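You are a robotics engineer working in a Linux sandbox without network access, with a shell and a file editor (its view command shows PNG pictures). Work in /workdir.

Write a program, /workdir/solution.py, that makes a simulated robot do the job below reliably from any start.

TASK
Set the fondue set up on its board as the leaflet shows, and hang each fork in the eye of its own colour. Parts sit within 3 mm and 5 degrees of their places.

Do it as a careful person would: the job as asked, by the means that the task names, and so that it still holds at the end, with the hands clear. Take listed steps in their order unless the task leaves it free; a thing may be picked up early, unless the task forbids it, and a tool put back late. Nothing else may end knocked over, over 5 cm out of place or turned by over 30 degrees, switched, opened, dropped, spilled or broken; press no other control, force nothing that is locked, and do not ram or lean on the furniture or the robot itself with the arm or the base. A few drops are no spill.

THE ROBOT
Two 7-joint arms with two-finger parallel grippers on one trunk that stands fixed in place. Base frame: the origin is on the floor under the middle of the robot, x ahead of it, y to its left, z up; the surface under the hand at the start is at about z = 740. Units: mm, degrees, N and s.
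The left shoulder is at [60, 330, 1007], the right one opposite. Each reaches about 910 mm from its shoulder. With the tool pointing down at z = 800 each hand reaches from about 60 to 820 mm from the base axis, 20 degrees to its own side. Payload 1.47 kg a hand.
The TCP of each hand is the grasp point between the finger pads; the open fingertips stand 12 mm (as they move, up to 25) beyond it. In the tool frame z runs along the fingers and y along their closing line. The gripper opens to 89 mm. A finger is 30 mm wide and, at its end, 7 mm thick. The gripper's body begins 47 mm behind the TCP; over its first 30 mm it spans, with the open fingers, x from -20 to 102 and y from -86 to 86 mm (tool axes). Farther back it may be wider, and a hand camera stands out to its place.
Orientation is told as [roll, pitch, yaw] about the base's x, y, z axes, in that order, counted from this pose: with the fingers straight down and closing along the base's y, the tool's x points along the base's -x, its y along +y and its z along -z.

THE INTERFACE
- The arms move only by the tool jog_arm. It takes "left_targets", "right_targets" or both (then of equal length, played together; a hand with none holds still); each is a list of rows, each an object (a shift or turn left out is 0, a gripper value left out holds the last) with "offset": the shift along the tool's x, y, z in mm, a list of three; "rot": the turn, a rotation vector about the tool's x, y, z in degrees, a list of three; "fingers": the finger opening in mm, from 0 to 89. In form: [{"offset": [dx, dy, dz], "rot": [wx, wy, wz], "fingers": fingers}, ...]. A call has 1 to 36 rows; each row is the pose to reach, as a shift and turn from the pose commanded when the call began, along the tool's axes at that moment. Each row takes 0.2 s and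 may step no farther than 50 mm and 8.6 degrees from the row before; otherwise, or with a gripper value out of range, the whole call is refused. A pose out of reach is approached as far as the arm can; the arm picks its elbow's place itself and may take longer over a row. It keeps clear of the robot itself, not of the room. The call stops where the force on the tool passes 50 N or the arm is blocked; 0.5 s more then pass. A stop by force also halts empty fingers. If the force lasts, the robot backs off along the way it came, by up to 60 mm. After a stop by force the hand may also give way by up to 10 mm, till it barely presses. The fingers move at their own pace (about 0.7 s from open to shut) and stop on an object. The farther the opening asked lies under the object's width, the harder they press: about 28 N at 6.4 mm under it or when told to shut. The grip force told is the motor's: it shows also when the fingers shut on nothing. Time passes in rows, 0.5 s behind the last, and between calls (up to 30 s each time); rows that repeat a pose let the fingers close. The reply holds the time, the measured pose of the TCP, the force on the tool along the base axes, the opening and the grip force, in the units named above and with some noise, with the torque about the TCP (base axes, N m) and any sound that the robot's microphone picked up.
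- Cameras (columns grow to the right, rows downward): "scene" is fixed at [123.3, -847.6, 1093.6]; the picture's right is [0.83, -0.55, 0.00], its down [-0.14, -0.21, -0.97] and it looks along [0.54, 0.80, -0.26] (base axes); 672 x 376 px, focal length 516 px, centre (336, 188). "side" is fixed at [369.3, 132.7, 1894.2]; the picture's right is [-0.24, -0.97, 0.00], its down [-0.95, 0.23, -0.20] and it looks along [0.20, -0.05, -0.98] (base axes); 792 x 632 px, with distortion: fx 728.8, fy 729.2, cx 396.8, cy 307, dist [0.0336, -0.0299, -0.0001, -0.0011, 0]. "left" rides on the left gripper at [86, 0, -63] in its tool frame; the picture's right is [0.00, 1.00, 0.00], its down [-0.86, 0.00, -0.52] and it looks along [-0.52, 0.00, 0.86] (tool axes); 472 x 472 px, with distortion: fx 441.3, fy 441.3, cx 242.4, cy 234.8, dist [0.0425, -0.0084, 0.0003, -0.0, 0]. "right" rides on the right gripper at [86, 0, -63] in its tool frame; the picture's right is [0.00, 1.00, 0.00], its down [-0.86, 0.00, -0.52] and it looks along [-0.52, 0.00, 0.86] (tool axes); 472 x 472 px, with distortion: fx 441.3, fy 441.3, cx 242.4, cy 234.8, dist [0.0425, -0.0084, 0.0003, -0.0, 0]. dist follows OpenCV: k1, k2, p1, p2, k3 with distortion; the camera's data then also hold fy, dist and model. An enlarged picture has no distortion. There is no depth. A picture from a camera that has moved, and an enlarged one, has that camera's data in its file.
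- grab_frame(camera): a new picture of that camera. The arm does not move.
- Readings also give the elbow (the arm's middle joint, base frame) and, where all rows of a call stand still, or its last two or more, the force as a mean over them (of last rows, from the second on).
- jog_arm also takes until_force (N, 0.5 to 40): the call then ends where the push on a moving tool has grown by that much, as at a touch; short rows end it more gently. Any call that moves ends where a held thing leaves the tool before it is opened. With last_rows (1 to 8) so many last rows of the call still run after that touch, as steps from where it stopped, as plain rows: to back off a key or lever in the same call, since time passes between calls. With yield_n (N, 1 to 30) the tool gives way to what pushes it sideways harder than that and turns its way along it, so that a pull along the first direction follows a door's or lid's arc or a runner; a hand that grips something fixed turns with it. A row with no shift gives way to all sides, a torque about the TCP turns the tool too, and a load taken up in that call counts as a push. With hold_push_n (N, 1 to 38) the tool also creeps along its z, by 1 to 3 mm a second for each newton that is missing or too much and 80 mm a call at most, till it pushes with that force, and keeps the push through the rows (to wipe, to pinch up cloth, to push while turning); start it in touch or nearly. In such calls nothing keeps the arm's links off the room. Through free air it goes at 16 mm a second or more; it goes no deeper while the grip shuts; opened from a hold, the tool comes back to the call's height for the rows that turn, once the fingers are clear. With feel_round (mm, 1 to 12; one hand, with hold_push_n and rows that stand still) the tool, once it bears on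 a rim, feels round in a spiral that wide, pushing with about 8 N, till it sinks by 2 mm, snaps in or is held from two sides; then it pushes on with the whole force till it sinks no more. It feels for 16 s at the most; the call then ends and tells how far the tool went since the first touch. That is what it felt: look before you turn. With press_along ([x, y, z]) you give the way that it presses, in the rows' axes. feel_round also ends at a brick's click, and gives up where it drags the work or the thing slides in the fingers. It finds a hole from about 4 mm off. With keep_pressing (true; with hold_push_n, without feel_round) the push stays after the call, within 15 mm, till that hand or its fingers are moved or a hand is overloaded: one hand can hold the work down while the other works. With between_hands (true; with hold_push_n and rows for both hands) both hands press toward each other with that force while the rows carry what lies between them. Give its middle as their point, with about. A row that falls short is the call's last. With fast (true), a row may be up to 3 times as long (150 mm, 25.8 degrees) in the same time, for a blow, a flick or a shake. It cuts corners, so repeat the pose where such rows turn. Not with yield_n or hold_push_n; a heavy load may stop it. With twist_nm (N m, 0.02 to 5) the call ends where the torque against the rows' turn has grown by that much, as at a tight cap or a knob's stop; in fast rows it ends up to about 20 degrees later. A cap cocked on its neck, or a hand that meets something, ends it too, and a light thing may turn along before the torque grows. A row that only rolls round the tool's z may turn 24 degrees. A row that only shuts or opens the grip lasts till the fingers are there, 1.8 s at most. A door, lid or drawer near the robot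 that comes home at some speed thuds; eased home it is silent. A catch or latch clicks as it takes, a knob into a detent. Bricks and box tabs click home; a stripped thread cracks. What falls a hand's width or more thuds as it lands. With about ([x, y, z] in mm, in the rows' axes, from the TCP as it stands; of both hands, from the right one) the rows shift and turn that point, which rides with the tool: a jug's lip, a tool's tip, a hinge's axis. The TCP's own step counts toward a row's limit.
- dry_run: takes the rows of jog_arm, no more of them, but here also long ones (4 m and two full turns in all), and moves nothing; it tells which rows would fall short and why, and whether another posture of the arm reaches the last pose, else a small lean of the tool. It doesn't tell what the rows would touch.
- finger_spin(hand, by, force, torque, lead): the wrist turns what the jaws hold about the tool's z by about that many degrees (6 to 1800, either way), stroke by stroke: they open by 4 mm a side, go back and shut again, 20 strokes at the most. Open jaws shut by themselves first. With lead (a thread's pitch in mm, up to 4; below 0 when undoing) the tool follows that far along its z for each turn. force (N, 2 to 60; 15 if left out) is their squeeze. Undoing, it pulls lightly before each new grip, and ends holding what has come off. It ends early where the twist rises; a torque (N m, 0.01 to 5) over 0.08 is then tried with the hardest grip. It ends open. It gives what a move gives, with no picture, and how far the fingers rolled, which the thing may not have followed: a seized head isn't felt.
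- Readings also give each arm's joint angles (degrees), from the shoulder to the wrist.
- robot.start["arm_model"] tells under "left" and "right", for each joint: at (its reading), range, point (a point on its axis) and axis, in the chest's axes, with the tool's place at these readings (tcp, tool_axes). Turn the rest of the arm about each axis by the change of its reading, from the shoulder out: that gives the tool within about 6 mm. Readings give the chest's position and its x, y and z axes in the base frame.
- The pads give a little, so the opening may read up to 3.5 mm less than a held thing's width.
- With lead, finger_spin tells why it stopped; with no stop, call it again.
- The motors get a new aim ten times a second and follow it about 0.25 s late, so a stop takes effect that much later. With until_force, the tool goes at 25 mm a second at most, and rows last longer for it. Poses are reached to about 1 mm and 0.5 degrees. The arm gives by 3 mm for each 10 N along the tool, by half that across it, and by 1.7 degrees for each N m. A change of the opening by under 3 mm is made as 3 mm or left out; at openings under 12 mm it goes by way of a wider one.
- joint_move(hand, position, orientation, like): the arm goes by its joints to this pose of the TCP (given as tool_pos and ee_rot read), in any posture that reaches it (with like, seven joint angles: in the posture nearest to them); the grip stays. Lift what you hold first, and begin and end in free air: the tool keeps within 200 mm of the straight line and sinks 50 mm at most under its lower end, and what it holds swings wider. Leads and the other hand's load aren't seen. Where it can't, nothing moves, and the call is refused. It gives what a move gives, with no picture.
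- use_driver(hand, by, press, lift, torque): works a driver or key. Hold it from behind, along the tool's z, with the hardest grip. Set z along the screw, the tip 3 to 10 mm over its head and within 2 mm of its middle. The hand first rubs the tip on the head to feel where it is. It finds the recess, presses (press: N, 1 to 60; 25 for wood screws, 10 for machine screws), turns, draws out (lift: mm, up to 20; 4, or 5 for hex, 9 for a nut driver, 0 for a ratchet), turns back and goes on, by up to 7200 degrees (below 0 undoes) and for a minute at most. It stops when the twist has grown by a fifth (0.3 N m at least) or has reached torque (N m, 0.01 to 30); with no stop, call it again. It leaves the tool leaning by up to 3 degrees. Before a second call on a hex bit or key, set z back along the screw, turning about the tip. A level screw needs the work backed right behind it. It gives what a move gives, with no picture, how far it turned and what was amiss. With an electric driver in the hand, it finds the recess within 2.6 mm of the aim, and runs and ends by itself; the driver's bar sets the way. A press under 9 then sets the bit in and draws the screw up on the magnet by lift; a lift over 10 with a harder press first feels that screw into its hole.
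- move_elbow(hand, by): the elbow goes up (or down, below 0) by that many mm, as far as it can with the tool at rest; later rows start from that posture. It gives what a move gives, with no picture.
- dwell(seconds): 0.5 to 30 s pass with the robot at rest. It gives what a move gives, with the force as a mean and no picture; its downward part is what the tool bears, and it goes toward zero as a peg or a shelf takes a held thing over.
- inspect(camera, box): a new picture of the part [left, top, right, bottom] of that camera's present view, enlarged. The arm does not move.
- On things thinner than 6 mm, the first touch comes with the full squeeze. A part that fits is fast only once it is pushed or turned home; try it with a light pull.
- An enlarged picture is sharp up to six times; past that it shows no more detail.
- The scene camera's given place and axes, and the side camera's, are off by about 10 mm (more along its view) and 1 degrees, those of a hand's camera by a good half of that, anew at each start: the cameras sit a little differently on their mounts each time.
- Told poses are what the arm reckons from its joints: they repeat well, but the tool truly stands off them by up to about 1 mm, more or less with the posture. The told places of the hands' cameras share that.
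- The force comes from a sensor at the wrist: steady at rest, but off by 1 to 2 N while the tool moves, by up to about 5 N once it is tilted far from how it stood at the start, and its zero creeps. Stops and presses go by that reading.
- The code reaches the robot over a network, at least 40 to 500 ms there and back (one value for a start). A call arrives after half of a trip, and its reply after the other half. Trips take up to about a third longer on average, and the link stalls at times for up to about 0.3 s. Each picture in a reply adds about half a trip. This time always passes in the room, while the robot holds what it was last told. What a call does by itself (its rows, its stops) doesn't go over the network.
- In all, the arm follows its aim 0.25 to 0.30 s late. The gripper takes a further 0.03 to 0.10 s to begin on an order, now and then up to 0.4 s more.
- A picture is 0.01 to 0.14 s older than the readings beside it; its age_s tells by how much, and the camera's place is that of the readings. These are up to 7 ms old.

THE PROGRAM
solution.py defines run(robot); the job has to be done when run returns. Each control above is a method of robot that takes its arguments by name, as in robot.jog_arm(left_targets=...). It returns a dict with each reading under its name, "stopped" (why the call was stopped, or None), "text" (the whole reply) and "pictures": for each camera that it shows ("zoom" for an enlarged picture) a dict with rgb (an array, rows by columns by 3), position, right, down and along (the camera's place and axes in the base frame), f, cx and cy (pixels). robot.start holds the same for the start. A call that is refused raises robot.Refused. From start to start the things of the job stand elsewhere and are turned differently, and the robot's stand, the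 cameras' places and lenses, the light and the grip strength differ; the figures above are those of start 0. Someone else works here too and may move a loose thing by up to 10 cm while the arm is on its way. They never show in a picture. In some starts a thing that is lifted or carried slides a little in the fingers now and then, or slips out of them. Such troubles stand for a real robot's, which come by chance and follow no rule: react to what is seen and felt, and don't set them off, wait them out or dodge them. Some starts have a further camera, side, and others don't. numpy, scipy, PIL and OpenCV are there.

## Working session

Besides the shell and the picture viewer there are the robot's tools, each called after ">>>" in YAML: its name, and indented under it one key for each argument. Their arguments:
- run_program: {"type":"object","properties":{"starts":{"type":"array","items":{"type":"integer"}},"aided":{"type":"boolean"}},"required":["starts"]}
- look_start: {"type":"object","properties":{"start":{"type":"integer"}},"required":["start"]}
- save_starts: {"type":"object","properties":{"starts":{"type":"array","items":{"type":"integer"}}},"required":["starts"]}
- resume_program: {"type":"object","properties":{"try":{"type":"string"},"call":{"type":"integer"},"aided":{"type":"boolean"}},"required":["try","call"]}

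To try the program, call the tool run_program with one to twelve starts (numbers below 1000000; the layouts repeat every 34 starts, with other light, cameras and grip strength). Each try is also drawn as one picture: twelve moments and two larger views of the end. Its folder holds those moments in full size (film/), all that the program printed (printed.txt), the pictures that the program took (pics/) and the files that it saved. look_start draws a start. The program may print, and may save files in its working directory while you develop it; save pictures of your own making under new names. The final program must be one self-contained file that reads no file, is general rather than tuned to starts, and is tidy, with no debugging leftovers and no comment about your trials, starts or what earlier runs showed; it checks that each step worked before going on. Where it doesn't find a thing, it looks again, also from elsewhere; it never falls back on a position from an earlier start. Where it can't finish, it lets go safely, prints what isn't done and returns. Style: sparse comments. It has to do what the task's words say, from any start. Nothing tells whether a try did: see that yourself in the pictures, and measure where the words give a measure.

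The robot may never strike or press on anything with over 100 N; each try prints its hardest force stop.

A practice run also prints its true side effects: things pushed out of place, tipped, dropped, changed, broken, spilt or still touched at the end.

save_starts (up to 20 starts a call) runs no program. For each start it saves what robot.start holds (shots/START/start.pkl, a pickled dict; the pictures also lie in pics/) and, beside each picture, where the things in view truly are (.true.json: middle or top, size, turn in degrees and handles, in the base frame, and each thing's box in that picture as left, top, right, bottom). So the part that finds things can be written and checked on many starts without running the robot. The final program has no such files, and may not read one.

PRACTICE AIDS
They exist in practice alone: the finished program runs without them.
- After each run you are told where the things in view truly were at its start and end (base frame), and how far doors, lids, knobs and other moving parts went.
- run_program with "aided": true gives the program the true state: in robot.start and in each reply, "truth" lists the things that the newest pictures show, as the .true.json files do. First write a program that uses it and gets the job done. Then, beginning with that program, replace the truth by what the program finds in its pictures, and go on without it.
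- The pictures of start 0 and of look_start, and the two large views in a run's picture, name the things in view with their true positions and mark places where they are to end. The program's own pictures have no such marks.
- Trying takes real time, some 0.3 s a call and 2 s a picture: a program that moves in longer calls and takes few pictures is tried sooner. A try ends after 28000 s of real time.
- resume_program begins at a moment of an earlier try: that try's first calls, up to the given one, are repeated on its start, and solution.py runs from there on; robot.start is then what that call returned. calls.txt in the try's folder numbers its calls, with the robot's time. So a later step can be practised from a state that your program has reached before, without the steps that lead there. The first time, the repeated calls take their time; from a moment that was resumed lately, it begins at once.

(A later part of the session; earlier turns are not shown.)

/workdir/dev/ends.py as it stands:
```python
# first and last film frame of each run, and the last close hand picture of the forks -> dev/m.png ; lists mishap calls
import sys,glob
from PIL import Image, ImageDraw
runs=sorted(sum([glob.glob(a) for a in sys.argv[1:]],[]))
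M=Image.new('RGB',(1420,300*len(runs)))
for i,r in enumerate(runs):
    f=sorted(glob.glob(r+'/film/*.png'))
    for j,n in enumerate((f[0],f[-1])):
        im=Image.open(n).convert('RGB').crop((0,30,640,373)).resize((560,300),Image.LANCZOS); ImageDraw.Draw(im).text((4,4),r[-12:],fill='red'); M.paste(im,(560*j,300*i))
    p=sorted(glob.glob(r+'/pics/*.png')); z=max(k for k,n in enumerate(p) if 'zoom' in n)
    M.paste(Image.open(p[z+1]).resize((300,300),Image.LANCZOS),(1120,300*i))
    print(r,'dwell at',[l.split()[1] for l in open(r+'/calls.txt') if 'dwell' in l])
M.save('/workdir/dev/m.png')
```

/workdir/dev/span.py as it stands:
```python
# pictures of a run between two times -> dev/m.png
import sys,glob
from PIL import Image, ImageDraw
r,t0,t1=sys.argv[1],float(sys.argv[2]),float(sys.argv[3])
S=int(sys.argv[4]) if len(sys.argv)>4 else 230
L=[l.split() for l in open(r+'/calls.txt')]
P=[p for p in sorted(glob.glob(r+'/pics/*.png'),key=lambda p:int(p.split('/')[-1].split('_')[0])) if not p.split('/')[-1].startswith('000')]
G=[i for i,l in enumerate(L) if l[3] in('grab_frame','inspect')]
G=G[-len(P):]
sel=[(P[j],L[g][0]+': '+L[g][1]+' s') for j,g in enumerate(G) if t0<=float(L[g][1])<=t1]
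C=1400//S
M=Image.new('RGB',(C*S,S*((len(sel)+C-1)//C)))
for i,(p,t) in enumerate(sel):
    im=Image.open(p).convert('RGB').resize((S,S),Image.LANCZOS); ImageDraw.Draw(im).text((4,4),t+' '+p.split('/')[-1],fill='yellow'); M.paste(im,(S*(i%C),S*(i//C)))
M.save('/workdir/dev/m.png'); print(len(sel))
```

>>> run_program:
  starts: [777,783,784,785,786,787,788,789,790,791,792,793]

```text
start 777: the program ran to its end; ended at 928 s after 521 calls; force stops 0; side effects: none; picture: runs/055_start777/film.png
truly, at the start (base frame, mm): fondue board middle [610.0, 100.0, 812.0], turned -90.0 degrees; stove leg middle [660.0, -161.0, 785.0], turned -80.0 degrees; stove leg middle [667.0, -201.0, 785.0], turned -80.0 degrees; stove leg middle [674.0, -240.0, 785.0], turned -80.0 degrees; burner bowl middle [476.0, 89.0, 753.0], turned 89.0 degrees; fuel tin middle [395.0, 78.0, 756.0], turned -154.0 degrees; burner cover middle [415.0, -23.0, 747.0], turned 97.0 degrees; burner snuffer middle [635.0, -372.0, 752.0], turned 175.0 degrees; stove ring middle [427.0, 260.0, 756.0], turned -92.0 degrees; fondue pot middle [582.0, 526.0, 775.0], turned -70.0 degrees; splash guard middle [630.0, 340.0, 753.0], turned -90.0 degrees; red fondue fork middle [478.0, -238.0, 761.0], turned -89.0 degrees; yellow fondue fork middle [477.0, -136.0, 761.0], turned -89.0 degrees; green fondue fork middle [478.0, -306.0, 761.0], turned -89.0 degrees; blue fondue fork middle [477.0, -204.0, 761.0], turned -89.0 degrees; white fondue fork middle [477.0, -170.0, 761.0], turned -89.0 degrees
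truly, at the end (base frame, mm): fondue board middle [610.0, 100.0, 812.0], turned -90.0 degrees; stove leg middle [672.0, 162.0, 800.0], turned -26.0 degrees; stove leg middle [579.0, 216.0, 800.0], turned -51.0 degrees; stove leg middle [579.0, 109.0, 800.0], turned -108.0 degrees; burner bowl middle [609.0, 162.0, 773.0], turned 103.0 degrees; fuel tin middle [610.0, 162.0, 780.0], turned -135.0 degrees; burner cover middle [610.0, 161.0, 793.0], turned 65.0 degrees; burner snuffer middle [610.0, 162.0, 806.0], turned -123.0 degrees; stove ring middle [620.0, 162.0, 834.0], turned -90.0 degrees; fondue pot middle [580.0, 162.0, 864.0], turned -90.0 degrees; splash guard middle [610.0, 162.0, 902.0], turned -108.0 degrees; red fondue fork middle [610.0, -37.0, 862.0], turned 103.0 degrees; yellow fondue fork middle [642.0, -19.0, 862.0], turned 133.0 degrees; green fondue fork middle [641.0, 18.0, 862.0], turned 47.0 degrees; blue fondue fork middle [611.0, 35.0, 862.0], turned 139.0 degrees; white fondue fork middle [580.0, 18.0, 862.0], turned 139.0 degrees
The fondue set is up.

start 783: the program ran to its end; ended at 959 s after 474 calls; force stops 0; side effects: none; picture: runs/055_start783/film.png
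truly, at the start (base frame, mm): fondue board middle [547.0, 43.0, 812.0], turned -92.0 degrees; stove leg middle [618.0, -180.0, 785.0], turned -63.0 degrees; stove leg middle [636.0, -216.0, 785.0], turned -63.0 degrees; stove leg middle [654.0, -252.0, 785.0], turned -63.0 degrees; burner bowl middle [338.0, 67.0, 753.0], turned 159.0 degrees; fuel tin middle [316.0, -130.0, 756.0], turned 5.0 degrees; burner cover middle [380.0, -40.0, 747.0], turned 74.0 degrees; burner snuffer middle [648.0, -346.0, 752.0], turned 32.0 degrees; stove ring middle [457.0, 346.0, 756.0], turned -77.0 degrees; fondue pot middle [575.0, 557.0, 775.0], turned -168.0 degrees; splash guard middle [677.0, 342.0, 753.0], turned -12.0 degrees; red fondue fork middle [451.0, -312.0, 761.0], turned -102.0 degrees; yellow fondue fork middle [473.0, -212.0, 761.0], turned -102.0 degrees; green fondue fork middle [437.0, -378.0, 761.0], turned -102.0 degrees; blue fondue fork middle [459.0, -279.0, 761.0], turned -102.0 degrees; white fondue fork middle [466.0, -245.0, 761.0], turned -102.0 degrees
truly, at the end (base frame, mm): fondue board middle [547.0, 43.0, 812.0], turned -92.0 degrees; stove leg middle [611.0, 102.0, 800.0], turned -40.0 degrees; stove leg middle [520.0, 159.0, 800.0], turned -28.0 degrees; stove leg middle [516.0, 52.0, 800.0], turned -61.0 degrees; burner bowl middle [549.0, 104.0, 773.0], turned 177.0 degrees; fuel tin middle [550.0, 104.0, 780.0], turned 41.0 degrees; burner cover middle [549.0, 105.0, 793.0], turned 39.0 degrees; burner snuffer middle [550.0, 105.0, 806.0], turned 74.0 degrees; stove ring middle [559.0, 104.0, 834.0], turned -92.0 degrees; fondue pot middle [519.0, 105.0, 864.0], turned -91.0 degrees; splash guard middle [549.0, 104.0, 901.0],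 turned -38.0 degrees; red fondue fork middle [544.0, -93.0, 862.0], turned 116.0 degrees; yellow fondue fork middle [575.0, -77.0, 862.0], turned 131.0 degrees; green fondue fork middle [576.0, -40.0, 862.0], turned 119.0 degrees; blue fondue fork middle [546.0, -21.0, 862.0], turned 108.0 degrees; white fondue fork middle [514.0, -38.0, 862.0], turned 138.0 degrees
The fondue set is up.

start 784: the program ran to its end; ended at 934 s after 456 calls; force stops 0; side effects: none; picture: runs/055_start784/film.png
truly, at the start (base frame, mm): fondue board middle [679.0, -60.0, 812.0], turned -87.0 degrees; stove leg middle [758.0, -285.0, 785.0], turned -94.0 degrees; stove leg middle [755.0, -325.0, 785.0], turned -94.0 degrees; stove leg middle [752.0, -365.0, 785.0], turned -94.0 degrees; burner bowl middle [400.0, -62.0, 753.0], turned 59.0 degrees; fuel tin middle [491.0, 8.0, 756.0], turned 99.0 degrees; burner cover middle [524.0, -126.0, 747.0], turned -2.0 degrees; burner snuffer middle [671.0, -505.0, 752.0], turned -142.0 degrees; stove ring middle [504.0, 207.0, 756.0], turned -54.0 degrees; fondue pot middle [688.0, 434.0, 775.0], turned 173.0 degrees; splash guard middle [683.0, 213.0, 753.0], turned -92.0 degrees; red fondue fork middle [523.0, -403.0, 761.0], turned -87.0 degrees; yellow fondue fork middle [518.0, -301.0, 761.0], turned -87.0 degrees; green fondue fork middle [526.0, -471.0, 761.0], turned -87.0 degrees; blue fondue fork middle [521.0, -369.0, 761.0], turned -87.0 degrees; white fondue fork middle [519.0, -335.0, 761.0], turned -87.0 degrees
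truly, at the end (base frame, mm): fondue board middle [679.0, -60.0, 812.0], turned -87.0 degrees; stove leg middle [737.0, 6.0, 800.0], turned -72.0 degrees; stove leg middle [641.0, 54.0, 800.0], turned -62.0 degrees; stove leg middle [648.0, -54.0, 800.0], turned -96.0 degrees; burner bowl middle [675.0, 2.0, 773.0], turned 80.0 degrees; fuel tin middle [676.0, 2.0, 780.0], turned 108.0 degrees; burner cover middle [676.0, 2.0, 793.0], turned 15.0 degrees; burner snuffer middle [676.0, 2.0, 806.0], turned -99.0 degrees; stove ring middle [685.0, 3.0, 834.0], turned -86.0 degrees; fondue pot middle [645.0, 1.0, 864.0], turned -88.0 degrees; splash guard middle [676.0, 2.0, 901.0], turned -109.0 degrees; red fondue fork middle [688.0, -196.0, 862.0], turned 87.0 degrees; yellow fondue fork middle [718.0, -176.0, 862.0], turned 103.0 degrees; green fondue fork middle [716.0, -140.0, 862.0], turned 91.0 degrees; blue fondue fork middle [684.0, -124.0, 862.0], turned 123.0 degrees; white fondue fork middle [653.0, -144.0, 862.0], turned 107.0 degrees
The fondue set is up.

start 785: the program ran to its end; ended at 836 s after 450 calls; force stops 0; side effects: none; picture: runs/055_start785/film.png
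truly, at the start (base frame, mm): fondue board middle [660.0, -50.0, 812.0], turned -90.0 degrees; stove leg middle [722.0, -305.0, 785.0], turned -96.0 degrees; stove leg middle [717.0, -345.0, 785.0], turned -96.0 degrees; stove leg middle [713.0, -384.0, 785.0], turned -96.0 degrees; burner bowl middle [495.0, -41.0, 753.0], turned 170.0 degrees; fuel tin middle [455.0, -179.0, 756.0], turned -111.0 degrees; burner cover middle [495.0, 59.0, 747.0], turned -7.0 degrees; burner snuffer middle [749.0, -563.0, 752.0], turned 147.0 degrees; stove ring middle [484.0, 214.0, 756.0], turned -88.0 degrees; fondue pot middle [641.0, 409.0, 775.0], turned 96.0 degrees; splash guard middle [709.0, 235.0, 753.0], turned -86.0 degrees; red fondue fork middle [556.0, -360.0, 761.0], turned -102.0 degrees; yellow fondue fork middle [577.0, -260.0, 761.0], turned -102.0 degrees; green fondue fork middle [541.0, -426.0, 761.0], turned -102.0 degrees; blue fondue fork middle [563.0, -327.0, 761.0], turned -102.0 degrees; white fondue fork middle [570.0, -294.0, 761.0], turned -102.0 degrees
truly, at the end (base frame, mm): fondue board middle [660.0, -50.0, 812.0], turned -90.0 degrees; stove leg middle [722.0, 12.0, 800.0], turned -72.0 degrees; stove leg middle [629.0, 66.0, 800.0], turned -61.0 degrees; stove leg middle [629.0, -41.0, 800.0], turned -95.0 degrees; burner bowl middle [660.0, 11.0, 773.0], turned -117.0 degrees; fuel tin middle [660.0, 10.0, 780.0], turned -87.0 degrees; burner cover middle [661.0, 11.0, 793.0], turned -4.0 degrees; burner snuffer middle [661.0, 12.0, 806.0], turned -165.0 degrees; stove ring middle [670.0, 12.0, 834.0], turned -90.0 degrees; fondue pot middle [630.0, 13.0, 864.0], turned -90.0 degrees; splash guard middle [661.0, 12.0, 901.0],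 turned -106.0 degrees; red fondue fork middle [661.0, -186.0, 862.0], turned 118.0 degrees; yellow fondue fork middle [692.0, -168.0, 862.0], turned 119.0 degrees; green fondue fork middle [692.0, -132.0, 862.0], turned 107.0 degrees; blue fondue fork middle [661.0, -113.0, 862.0], turned 110.0 degrees; white fondue fork middle [630.0, -132.0, 862.0], turned 124.0 degrees
The fondue set is up.

start 786: the program ran to its end; ended at 801 s after 482 calls; force stops 0; side effects: none; picture: runs/055_start786/film.png
truly, at the start (base frame, mm): fondue board middle [572.0, 97.0, 812.0], turned -91.0 degrees; stove leg middle [653.0, -138.0, 785.0], turned -77.0 degrees; stove leg middle [661.0, -177.0, 785.0], turned -77.0 degrees; stove leg middle [670.0, -216.0, 785.0], turned -77.0 degrees; burner bowl middle [387.0, 148.0, 753.0], turned -118.0 degrees; fuel tin middle [375.0, 1.0, 756.0], turned 94.0 degrees; burner cover middle [333.0, -143.0, 747.0], turned 39.0 degrees; burner snuffer middle [457.0, -409.0, 752.0], turned 133.0 degrees; stove ring middle [367.0, 350.0, 756.0], turned -91.0 degrees; fondue pot middle [501.0, 582.0, 775.0], turned 126.0 degrees; splash guard middle [577.0, 375.0, 753.0], turned -95.0 degrees; red fondue fork middle [509.0, -221.0, 761.0], turned -84.0 degrees; yellow fondue fork middle [499.0, -119.0, 761.0], turned -84.0 degrees; green fondue fork middle [516.0, -288.0, 761.0], turned -84.0 degrees; blue fondue fork middle [506.0, -187.0, 761.0], turned -84.0 degrees; white fondue fork middle [502.0, -153.0, 761.0], turned -84.0 degrees
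truly, at the end (base frame, mm): fondue board middle [572.0, 97.0, 812.0], turned -91.0 degrees; stove leg middle [635.0, 157.0, 800.0], turned -56.0 degrees; stove leg middle [543.0, 213.0, 800.0], turned -51.0 degrees; stove leg middle [541.0, 106.0, 800.0], turned -60.0 degrees; burner bowl middle [573.0, 159.0, 773.0], turned -108.0 degrees; fuel tin middle [573.0, 158.0, 780.0], turned 62.0 degrees; burner cover middle [574.0, 158.0, 793.0], turned 80.0 degrees; burner snuffer middle [574.0, 159.0, 806.0], turned -172.0 degrees; stove ring middle [583.0, 158.0, 834.0], turned -91.0 degrees; fondue pot middle [543.0, 157.0, 864.0], turned -89.0 degrees; splash guard middle [573.0, 159.0, 901.0], turned -118.0 degrees; red fondue fork middle [570.0, -39.0, 862.0], turned 54.0 degrees; yellow fondue fork middle [602.0, -21.0, 862.0], turned 87.0 degrees; green fondue fork middle [602.0, 14.0, 862.0], turned 45.0 degrees; blue fondue fork middle [572.0, 34.0, 862.0], turned 60.0 degrees; white fondue fork middle [541.0, 16.0, 862.0], turned 57.0 degrees
The fondue set is up.

start 787: the program ran to its end; ended at 1056 s after 500 calls; force stops 0; side effects: none; picture: runs/055_start787/film.png
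truly, at the start (base frame, mm): fondue board middle [579.0, -56.0, 812.0], turned -92.0 degrees; stove leg middle [614.0, -295.0, 785.0], turned -71.0 degrees; stove leg middle [627.0, -333.0, 785.0], turned -71.0 degrees; stove leg middle [640.0, -371.0, 785.0], turned -71.0 degrees; burner bowl middle [396.0, 28.0, 753.0], turned 110.0 degrees; fuel tin middle [398.0, -79.0, 756.0], turned -44.0 degrees; burner cover middle [377.0, -168.0, 747.0], turned -23.0 degrees; burner snuffer middle [389.0, -548.0, 752.0], turned 157.0 degrees; stove ring middle [377.0, 219.0, 756.0], turned -103.0 degrees; fondue pot middle [554.0, 392.0, 775.0], turned 0.0 degrees; splash guard middle [549.0, 197.0, 753.0], turned -101.0 degrees; red fondue fork middle [405.0, -364.0, 761.0], turned -93.0 degrees; yellow fondue fork middle [410.0, -262.0, 761.0], turned -93.0 degrees; green fondue fork middle [401.0, -432.0, 761.0], turned -93.0 degrees; blue fondue fork middle [407.0, -330.0, 761.0], turned -93.0 degrees; white fondue fork middle [408.0, -296.0, 761.0], turned -93.0 degrees
truly, at the end (base frame, mm): fondue board middle [579.0, -56.0, 812.0], turned -92.0 degrees; stove leg middle [643.0, 3.0, 800.0], turned -45.0 degrees; stove leg middle [552.0, 60.0, 800.0], turned -33.0 degrees; stove leg middle [548.0, -47.0, 800.0], turned -67.0 degrees; burner bowl middle [581.0, 6.0, 773.0], turned 121.0 degrees; fuel tin middle [582.0, 5.0, 780.0], turned -26.0 degrees; burner cover middle [582.0, 5.0, 793.0], turned -57.0 degrees; burner snuffer middle [582.0, 6.0, 806.0], turned -136.0 degrees; stove ring middle [591.0, 5.0, 834.0], turned -92.0 degrees; fondue pot middle [551.0, 6.0, 864.0], turned -92.0 degrees; splash guard middle [581.0, 5.0, 901.0], turned -58.0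 degrees; red fondue fork middle [574.0, -194.0, 862.0], turned 120.0 degrees; yellow fondue fork middle [606.0, -176.0, 862.0], turned 91.0 degrees; green fondue fork middle [609.0, -139.0, 862.0], turned 125.0 degrees; blue fondue fork middle [578.0, -121.0, 862.0], turned 112.0 degrees; white fondue fork middle [546.0, -137.0, 862.0], turned 97.0 degrees
The fondue set is up.

start 788: the program ran to its end; ended at 1791 s after 1018 calls; force stops 0; side effects: none; picture: runs/055_start788/film.png
truly, at the start (base frame, mm): fondue board middle [677.0, 96.0, 812.0], turned -91.0 degrees; stove leg middle [742.0, -132.0, 785.0], turned -113.0 degrees; stove leg middle [726.0, -169.0, 785.0], turned -113.0 degrees; stove leg middle [710.0, -205.0, 785.0], turned -113.0 degrees; burner bowl middle [523.0, 19.0, 753.0], turned 76.0 degrees; fuel tin middle [507.0, 105.0, 756.0], turned -151.0 degrees; burner cover middle [410.0, -15.0, 747.0], turned 71.0 degrees; burner snuffer middle [776.0, -358.0, 752.0], turned -4.0 degrees; stove ring middle [484.0, 340.0, 756.0], turned -87.0 degrees; fondue pot middle [494.0, 562.0, 775.0], turned 171.0 degrees; splash guard middle [722.0, 380.0, 753.0], turned -86.0 degrees; red fondue fork middle [549.0, -231.0, 761.0], turned -85.0 degrees; yellow fondue fork middle [540.0, -130.0, 761.0], turned -85.0 degrees; green fondue fork middle [554.0, -299.0, 761.0], turned -85.0 degrees; blue fondue fork middle [546.0, -197.0, 761.0], turned -85.0 degrees; white fondue fork middle [543.0, -163.0, 761.0], turned -85.0 degrees
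truly, at the end (base frame, mm): fondue board middle [677.0, 96.0, 812.0], turned -91.0 degrees; stove leg middle [740.0, 157.0, 800.0], turned -85.0 degrees; stove leg middle [648.0, 213.0, 800.0], turned -58.0 degrees; stove leg middle [646.0, 106.0, 800.0], turned -94.0 degrees; burner bowl middle [679.0, 158.0, 773.0], turned 35.0 degrees; fuel tin middle [679.0, 158.0, 780.0], turned -140.0 degrees; burner cover middle [679.0, 158.0, 793.0], turned 104.0 degrees; burner snuffer middle [678.0, 159.0, 806.0], turned 36.0 degrees; stove ring middle [688.0, 158.0, 834.0], turned -91.0 degrees; fondue pot middle [648.0, 159.0, 864.0], turned -90.0 degrees; splash guard middle [679.0, 158.0, 901.0], turned -107.0 degrees; red fondue fork middle [675.0, -39.0, 862.0], turned 115.0 degrees; yellow fondue fork middle [707.0, -23.0, 862.0], turned 91.0 degrees; green fondue fork middle [707.0, 13.0, 862.0], turned 49.0 degrees; blue fondue fork middle [677.0, 32.0, 862.0], turned 105.0 degrees; white fondue fork middle [645.0, 16.0, 862.0], turned 136.0 degrees
The fondue set is up.

start 789: the program ran to its end; ended at 339 s after 174 calls; force stops 0; side effects: none; picture: runs/055_start789/film.png
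truly, at the start (base frame, mm): fondue board middle [657.0, -5.0, 812.0], turned -89.0 degrees; stove leg middle [704.0, -238.0, 785.0], turned -67.0 degrees; stove leg middle [720.0, -275.0, 785.0], turned -67.0 degrees; stove leg middle [736.0, -312.0, 785.0], turned -67.0 degrees; burner bowl middle [441.0, 37.0, 753.0], turned 0.0 degrees; fuel tin middle [455.0, -165.0, 756.0], turned -128.0 degrees; burner cover middle [433.0, -63.0, 747.0], turned -149.0 degrees; burner snuffer middle [894.0, -239.0, 752.0], turned -16.0 degrees; stove ring middle [508.0, 256.0, 756.0], turned -97.0 degrees; fondue pot middle [751.0, 465.0, 775.0], turned -43.0 degrees; splash guard middle [698.0, 251.0, 753.0], turned -89.0 degrees; red fondue fork middle [553.0, -361.0, 761.0], turned -91.0 degrees; yellow fondue fork middle [555.0, -259.0, 761.0], turned -91.0 degrees; green fondue fork middle [551.0, -429.0, 761.0], turned -91.0 degrees; blue fondue fork middle [554.0, -327.0, 761.0], turned -91.0 degrees; white fondue fork middle [555.0, -293.0, 761.0], turned -91.0 degrees
truly, at the end (base frame, mm): fondue board middle [657.0, -5.0, 812.0], turned -89.0 degrees; stove leg middle [704.0, -238.0, 785.0], turned -67.0 degrees; stove leg middle [720.0, -275.0, 785.0], turned -67.0 degrees; stove leg middle [736.0, -312.0, 785.0], turned -67.0 degrees; burner bowl middle [656.0, 58.0, 773.0], turned 13.0 degrees; fuel tin middle [656.0, 56.0, 780.0], turned -101.0 degrees; burner cover middle [656.0, 57.0, 793.0], turned -127.0 degrees; burner snuffer middle [971.0, -289.0, 752.0], turned -9.0 degrees; stove ring middle [508.0, 256.0, 756.0], turned -97.0 degrees; fondue pot middle [751.0, 465.0, 775.0], turned -43.0 degrees; splash guard middle [698.0, 251.0, 753.0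], turned -89.0 degrees; red fondue fork middle [553.0, -361.0, 761.0], turned -91.0 degrees; yellow fondue fork middle [555.0, -259.0, 761.0], turned -91.0 degrees; green fondue fork middle [551.0, -429.0, 761.0], turned -91.0 degrees; blue fondue fork middle [554.0, -327.0, 761.0], turned -91.0 degrees; white fondue fork middle [555.0, -293.0, 761.0], turned -91.0 degrees
The snuffer is not in place: no hand can take it to its place
Not done: snuffer, leg 1, leg 2, leg 3, stove ring, pot, splash guard, green fork, yellow fork, blue fork, red fork, white fork, purple fork

start 790: the program ran to its end; ended at 830 s after 463 calls; force stops 0; side effects: none; picture: runs/055_start790/film.png
truly, at the start (base frame, mm): fondue board middle [610.0, -100.0, 812.0], turned -90.0 degrees; stove leg middle [677.0, -316.0, 785.0], turned -88.0 degrees; stove leg middle [679.0, -356.0, 785.0], turned -88.0 degrees; stove leg middle [681.0, -396.0, 785.0], turned -88.0 degrees; burner bowl middle [434.0, -168.0, 753.0], turned -147.0 degrees; fuel tin middle [414.0, -256.0, 756.0], turned 55.0 degrees; burner cover middle [406.0, -53.0, 747.0], turned 62.0 degrees; burner snuffer middle [705.0, -504.0, 752.0], turned 46.0 degrees; stove ring middle [454.0, 153.0, 756.0], turned -108.0 degrees; fondue pot middle [678.0, 395.0, 775.0], turned 93.0 degrees; splash guard middle [640.0, 168.0, 753.0], turned -99.0 degrees; red fondue fork middle [518.0, -477.0, 761.0], turned -94.0 degrees; yellow fondue fork middle [525.0, -375.0, 761.0], turned -94.0 degrees; green fondue fork middle [513.0, -545.0, 761.0], turned -94.0 degrees; blue fondue fork middle [520.0, -443.0, 761.0], turned -94.0 degrees; white fondue fork middle [522.0, -409.0, 761.0], turned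 -94.0 degrees
truly, at the end (base frame, mm): fondue board middle [610.0, -100.0, 812.0], turned -90.0 degrees; stove leg middle [672.0, -38.0, 800.0], turned -64.0 degrees; stove leg middle [579.0, 16.0, 800.0], turned -52.0 degrees; stove leg middle [579.0, -92.0, 800.0], turned -87.0 degrees; burner bowl middle [610.0, -38.0, 773.0], turned -158.0 degrees; fuel tin middle [610.0, -39.0, 780.0], turned 80.0 degrees; burner cover middle [609.0, -38.0, 793.0], turned 76.0 degrees; burner snuffer middle [609.0, -37.0, 806.0], turned 149.0 degrees; stove ring middle [620.0, -38.0, 834.0], turned -90.0 degrees; fondue pot middle [579.0, -39.0, 864.0], turned -90.0 degrees; splash guard middle [611.0, -39.0, 901.0], turned -117.0 degrees; red fondue fork middle [610.0, -235.0, 862.0], turned 115.0 degrees; yellow fondue fork middle [641.0, -219.0, 862.0], turned 86.0 degrees; green fondue fork middle [642.0, -182.0, 862.0], turned 89.0 degrees; blue fondue fork middle [610.0, -164.0, 862.0], turned 122.0 degrees; white fondue fork middle [579.0, -182.0, 862.0], turned 106.0 degrees
The fondue set is up.

start 791: the program ran to its end; ended at 1037 s after 604 calls; force stops 0; side effects: none; picture: runs/055_start791/film.png
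truly, at the start (base frame, mm): fondue board middle [646.0, -11.0, 812.0], turned -92.0 degrees; stove leg middle [738.0, -238.0, 785.0], turned -92.0 degrees; stove leg middle [736.0, -278.0, 785.0], turned -92.0 degrees; stove leg middle [735.0, -318.0, 785.0], turned -92.0 degrees; burner bowl middle [497.0, 100.0, 753.0], turned 159.0 degrees; fuel tin middle [512.0, -105.0, 756.0], turned -98.0 degrees; burner cover middle [427.0, -103.0, 747.0], turned 157.0 degrees; burner snuffer middle [607.0, -467.0, 752.0], turned 34.0 degrees; stove ring middle [510.0, 244.0, 756.0], turned -79.0 degrees; fondue pot middle [706.0, 444.0, 775.0], turned 101.0 degrees; splash guard middle [733.0, 261.0, 753.0], turned -83.0 degrees; red fondue fork middle [499.0, -324.0, 761.0], turned -80.0 degrees; yellow fondue fork middle [481.0, -223.0, 761.0], turned -80.0 degrees; green fondue fork middle [511.0, -391.0, 761.0], turned -80.0 degrees; blue fondue fork middle [493.0, -290.0, 761.0], turned -80.0 degrees; white fondue fork middle [487.0, -257.0, 761.0], turned -80.0 degrees
truly, at the end (base frame, mm): fondue board middle [646.0, -11.0, 812.0], turned -92.0 degrees; stove leg middle [710.0, 49.0, 800.0], turned -122.0 degrees; stove leg middle [619.0, 106.0, 800.0], turned -66.0 degrees; stove leg middle [615.0, -1.0, 800.0], turned -93.0 degrees; burner bowl middle [648.0, 50.0, 773.0], turned 161.0 degrees; fuel tin middle [649.0, 51.0, 780.0], turned -79.0 degrees; burner cover middle [649.0, 52.0, 793.0], turned -180.0 degrees; burner snuffer middle [649.0, 51.0, 806.0], turned 77.0 degrees; stove ring middle [658.0, 51.0, 834.0], turned -92.0 degrees; fondue pot middle [617.0, 52.0, 864.0], turned -92.0 degrees; splash guard middle [649.0, 51.0, 901.0], turned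 -97.0 degrees; red fondue fork middle [640.0, -148.0, 862.0], turned 123.0 degrees; yellow fondue fork middle [672.0, -129.0, 862.0], turned 108.0 degrees; green fondue fork middle [674.0, -95.0, 862.0], turned 96.0 degrees; blue fondue fork middle [643.0, -75.0, 862.0], turned 129.0 degrees; white fondue fork middle [611.0, -91.0, 862.0], turned 98.0 degrees
The fondue set is up.

start 792: the program ran to its end; ended at 952 s after 450 calls; force stops 0; side effects: none; picture: runs/055_start792/film.png
truly, at the start (base frame, mm): fondue board middle [646.0, -56.0, 812.0], turned -86.0 degrees; stove leg middle [744.0, -264.0, 785.0], turned -100.0 degrees; stove leg middle [737.0, -303.0, 785.0], turned -100.0 degrees; stove leg middle [730.0, -342.0, 785.0], turned -100.0 degrees; burner bowl middle [466.0, 13.0, 753.0], turned -169.0 degrees; fuel tin middle [441.0, -193.0, 756.0], turned -3.0 degrees; burner cover middle [471.0, -105.0, 747.0], turned 101.0 degrees; burner snuffer middle [702.0, -457.0, 752.0], turned -148.0 degrees; stove ring middle [500.0, 214.0, 756.0], turned -81.0 degrees; fondue pot middle [592.0, 414.0, 775.0], turned -70.0 degrees; splash guard middle [735.0, 211.0, 753.0], turned -105.0 degrees; red fondue fork middle [511.0, -372.0, 761.0], turned -105.0 degrees; yellow fondue fork middle [538.0, -274.0, 761.0], turned -105.0 degrees; green fondue fork middle [493.0, -438.0, 761.0], turned -105.0 degrees; blue fondue fork middle [520.0, -339.0, 761.0], turned -105.0 degrees; white fondue fork middle [529.0, -306.0, 761.0], turned -105.0 degrees
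truly, at the end (base frame, mm): fondue board middle [646.0, -56.0, 812.0], turned -86.0 degrees; stove leg middle [703.0, 11.0, 800.0], turned -138.0 degrees; stove leg middle [606.0, 58.0, 800.0], turned -67.0 degrees; stove leg middle [614.0, -50.0, 800.0], turned -72.0 degrees; burner bowl middle [641.0, 6.0, 773.0], turned -160.0 degrees; fuel tin middle [642.0, 6.0, 780.0], turned 22.0 degrees; burner cover middle [641.0, 6.0, 793.0], turned 122.0 degrees; burner snuffer middle [641.0, 6.0, 806.0], turned -107.0 degrees; stove ring middle [651.0, 7.0, 834.0], turned -86.0 degrees; fondue pot middle [610.0, 3.0, 864.0], turned -85.0 degrees; splash guard middle [642.0, 6.0, 901.0], turned -124.0 degrees; red fondue fork middle [655.0, -190.0, 862.0], turned 103.0 degrees; yellow fondue fork middle [685.0, -171.0, 862.0], turned 120.0 degrees; green fondue fork middle [682.0, -135.0, 862.0], turned 123.0 degrees; blue fondue fork middle [651.0, -119.0, 862.0], turned 125.0 degrees; white fondue fork middle [620.0, -139.0, 862.0], turned 124.0 degrees
The fondue set is up.

start 793: the program ran to its end; ended at 1050 s after 564 calls; force stops 0; side effects: none; picture: runs/055_start793/film.png
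truly, at the start (base frame, mm): fondue board middle [628.0, -60.0, 812.0], turned -89.0 degrees; stove leg middle [722.0, -296.0, 785.0], turned -101.0 degrees; stove leg middle [715.0, -336.0, 785.0], turned -101.0 degrees; stove leg middle [707.0, -375.0, 785.0], turned -101.0 degrees; burner bowl middle [458.0, -14.0, 753.0], turned -163.0 degrees; fuel tin middle [490.0, -103.0, 756.0], turned 72.0 degrees; burner cover middle [394.0, -172.0, 747.0], turned 74.0 degrees; burner snuffer middle [684.0, -521.0, 752.0], turned -49.0 degrees; stove ring middle [440.0, 201.0, 756.0], turned -95.0 degrees; fondue pot middle [675.0, 440.0, 775.0], turned -96.0 degrees; splash guard middle [648.0, 203.0, 753.0], turned 98.0 degrees; red fondue fork middle [467.0, -376.0, 761.0], turned -105.0 degrees; yellow fondue fork middle [494.0, -278.0, 761.0], turned -105.0 degrees; green fondue fork middle [450.0, -442.0, 761.0], turned -105.0 degrees; blue fondue fork middle [476.0, -344.0, 761.0], turned -105.0 degrees; white fondue fork middle [485.0, -311.0, 761.0], turned -105.0 degrees
truly, at the end (base frame, mm): fondue board middle [628.0, -60.0, 812.0], turned -89.0 degrees; stove leg middle [688.0, 4.0, 800.0], turned -76.0 degrees; stove leg middle [594.0, 55.0, 800.0], turned -64.0 degrees; stove leg middle [596.0, -52.0, 800.0], turned -100.0 degrees; burner bowl middle [626.0, 3.0, 773.0], turned -169.0 degrees; fuel tin middle [626.0, 2.0, 780.0], turned 74.0 degrees; burner cover middle [626.0, 2.0, 793.0], turned 75.0 degrees; burner snuffer middle [626.0, 2.0, 806.0], turned -2.0 degrees; stove ring middle [636.0, 3.0, 834.0], turned -89.0 degrees; fondue pot middle [595.0, 1.0, 864.0], turned -88.0 degrees; splash guard middle [627.0, 2.0, 901.0], turned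 47.0 degrees; red fondue fork middle [630.0, -195.0, 862.0], turned 103.0 degrees; yellow fondue fork middle [661.0, -177.0, 862.0], turned 119.0 degrees; green fondue fork middle [660.0, -140.0, 862.0], turned -162.0 degrees; blue fondue fork middle [630.0, -123.0, 862.0], turned 95.0 degrees; white fondue fork middle [599.0, -142.0, 862.0], turned 125.0 degrees
The fondue set is up.
```

```bash
cd /workdir && sed -n '105,175p' runs/055_start789/calls.txt | awk '{printf "%s:%s:%s  ",$1,$2,$4} END{print ""}'; python dev/span.py runs/055_start789 0 340 200; cp dev/m.png dev/m_789.png; python dev/ends.py 'runs/055*' 
```

```text
105:206.4:jog_arm  106:208.1:jog_arm  107:213.2:jog_arm  108:213.4:grab_frame  109:215.3:jog_arm  110:215.5:grab_frame  111:217.2:jog_arm  112:221.3:jog_arm  113:222.4:jog_arm  114:224.5:jog_arm  115:224.7:grab_frame  116:228.1:joint_move  117:230.6:joint_move  118:232.3:joint_move  119:234.7:joint_move  120:236.8:jog_arm  121:238.2:jog_arm  122:238.3:grab_frame  123:240.2:jog_arm  124:240.4:grab_frame  125:243.4:jog_arm  126:244.9:joint_move  127:246.3:jog_arm  128:247.8:jog_arm  129:247.9:grab_frame  130:251.8:joint_move  131:253.3:jog_arm  132:253.5:grab_frame  133:256.1:joint_move  134:258.2:joint_move  135:259.7:jog_arm  136:259.9:grab_frame  137:266.6:jog_arm  138:268.2:joint_move  139:269.8:joint_move  140:271.3:jog_arm  141:271.4:grab_frame  142:274.9:joint_move  143:276.4:jog_arm  144:276.5:grab_frame  145:279.2:joint_move  146:281.2:joint_move  147:282.7:jog_arm  148:282.9:grab_frame  149:289.8:jog_arm  150:291.4:joint_move  151:293.1:joint_move  152:294.6:jog_arm  153:294.7:grab_frame  154:298.3:joint_move  155:299.8:jog_arm  156:299.9:grab_frame  157:302.6:joint_move  158:304.6:joint_move  159:306.1:jog_arm  160:306.3:grab_frame  161:313.1:jog_arm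  162:314.7:joint_move  163:316.2:joint_move  164:317.8:jog_arm  165:318.0:grab_frame  166:321.5:joint_move  167:323.0:jog_arm  168:323.2:grab_frame  169:325.8:joint_move  170:327.9:joint_move  171:329.4:jog_arm  172:329.6:grab_frame  173:336.5:jog_arm  174:339.3:joint_move  
47
runs/055_start777 dwell at ['647.8']
runs/055_start783 dwell at []
runs/055_start784 dwell at []
runs/055_start785 dwell at []
runs/055_start786 dwell at []
runs/055_start787 dwell at []Traceback (most recent call last):
  File "/workdir/dev/ends.py", line 11, in <module>
    M.paste(Image.open(p[z+1]).resize((300,300),Image.LANCZOS),(1120,300*i))
                       ~^^^^^
IndexError: list index out of range
```

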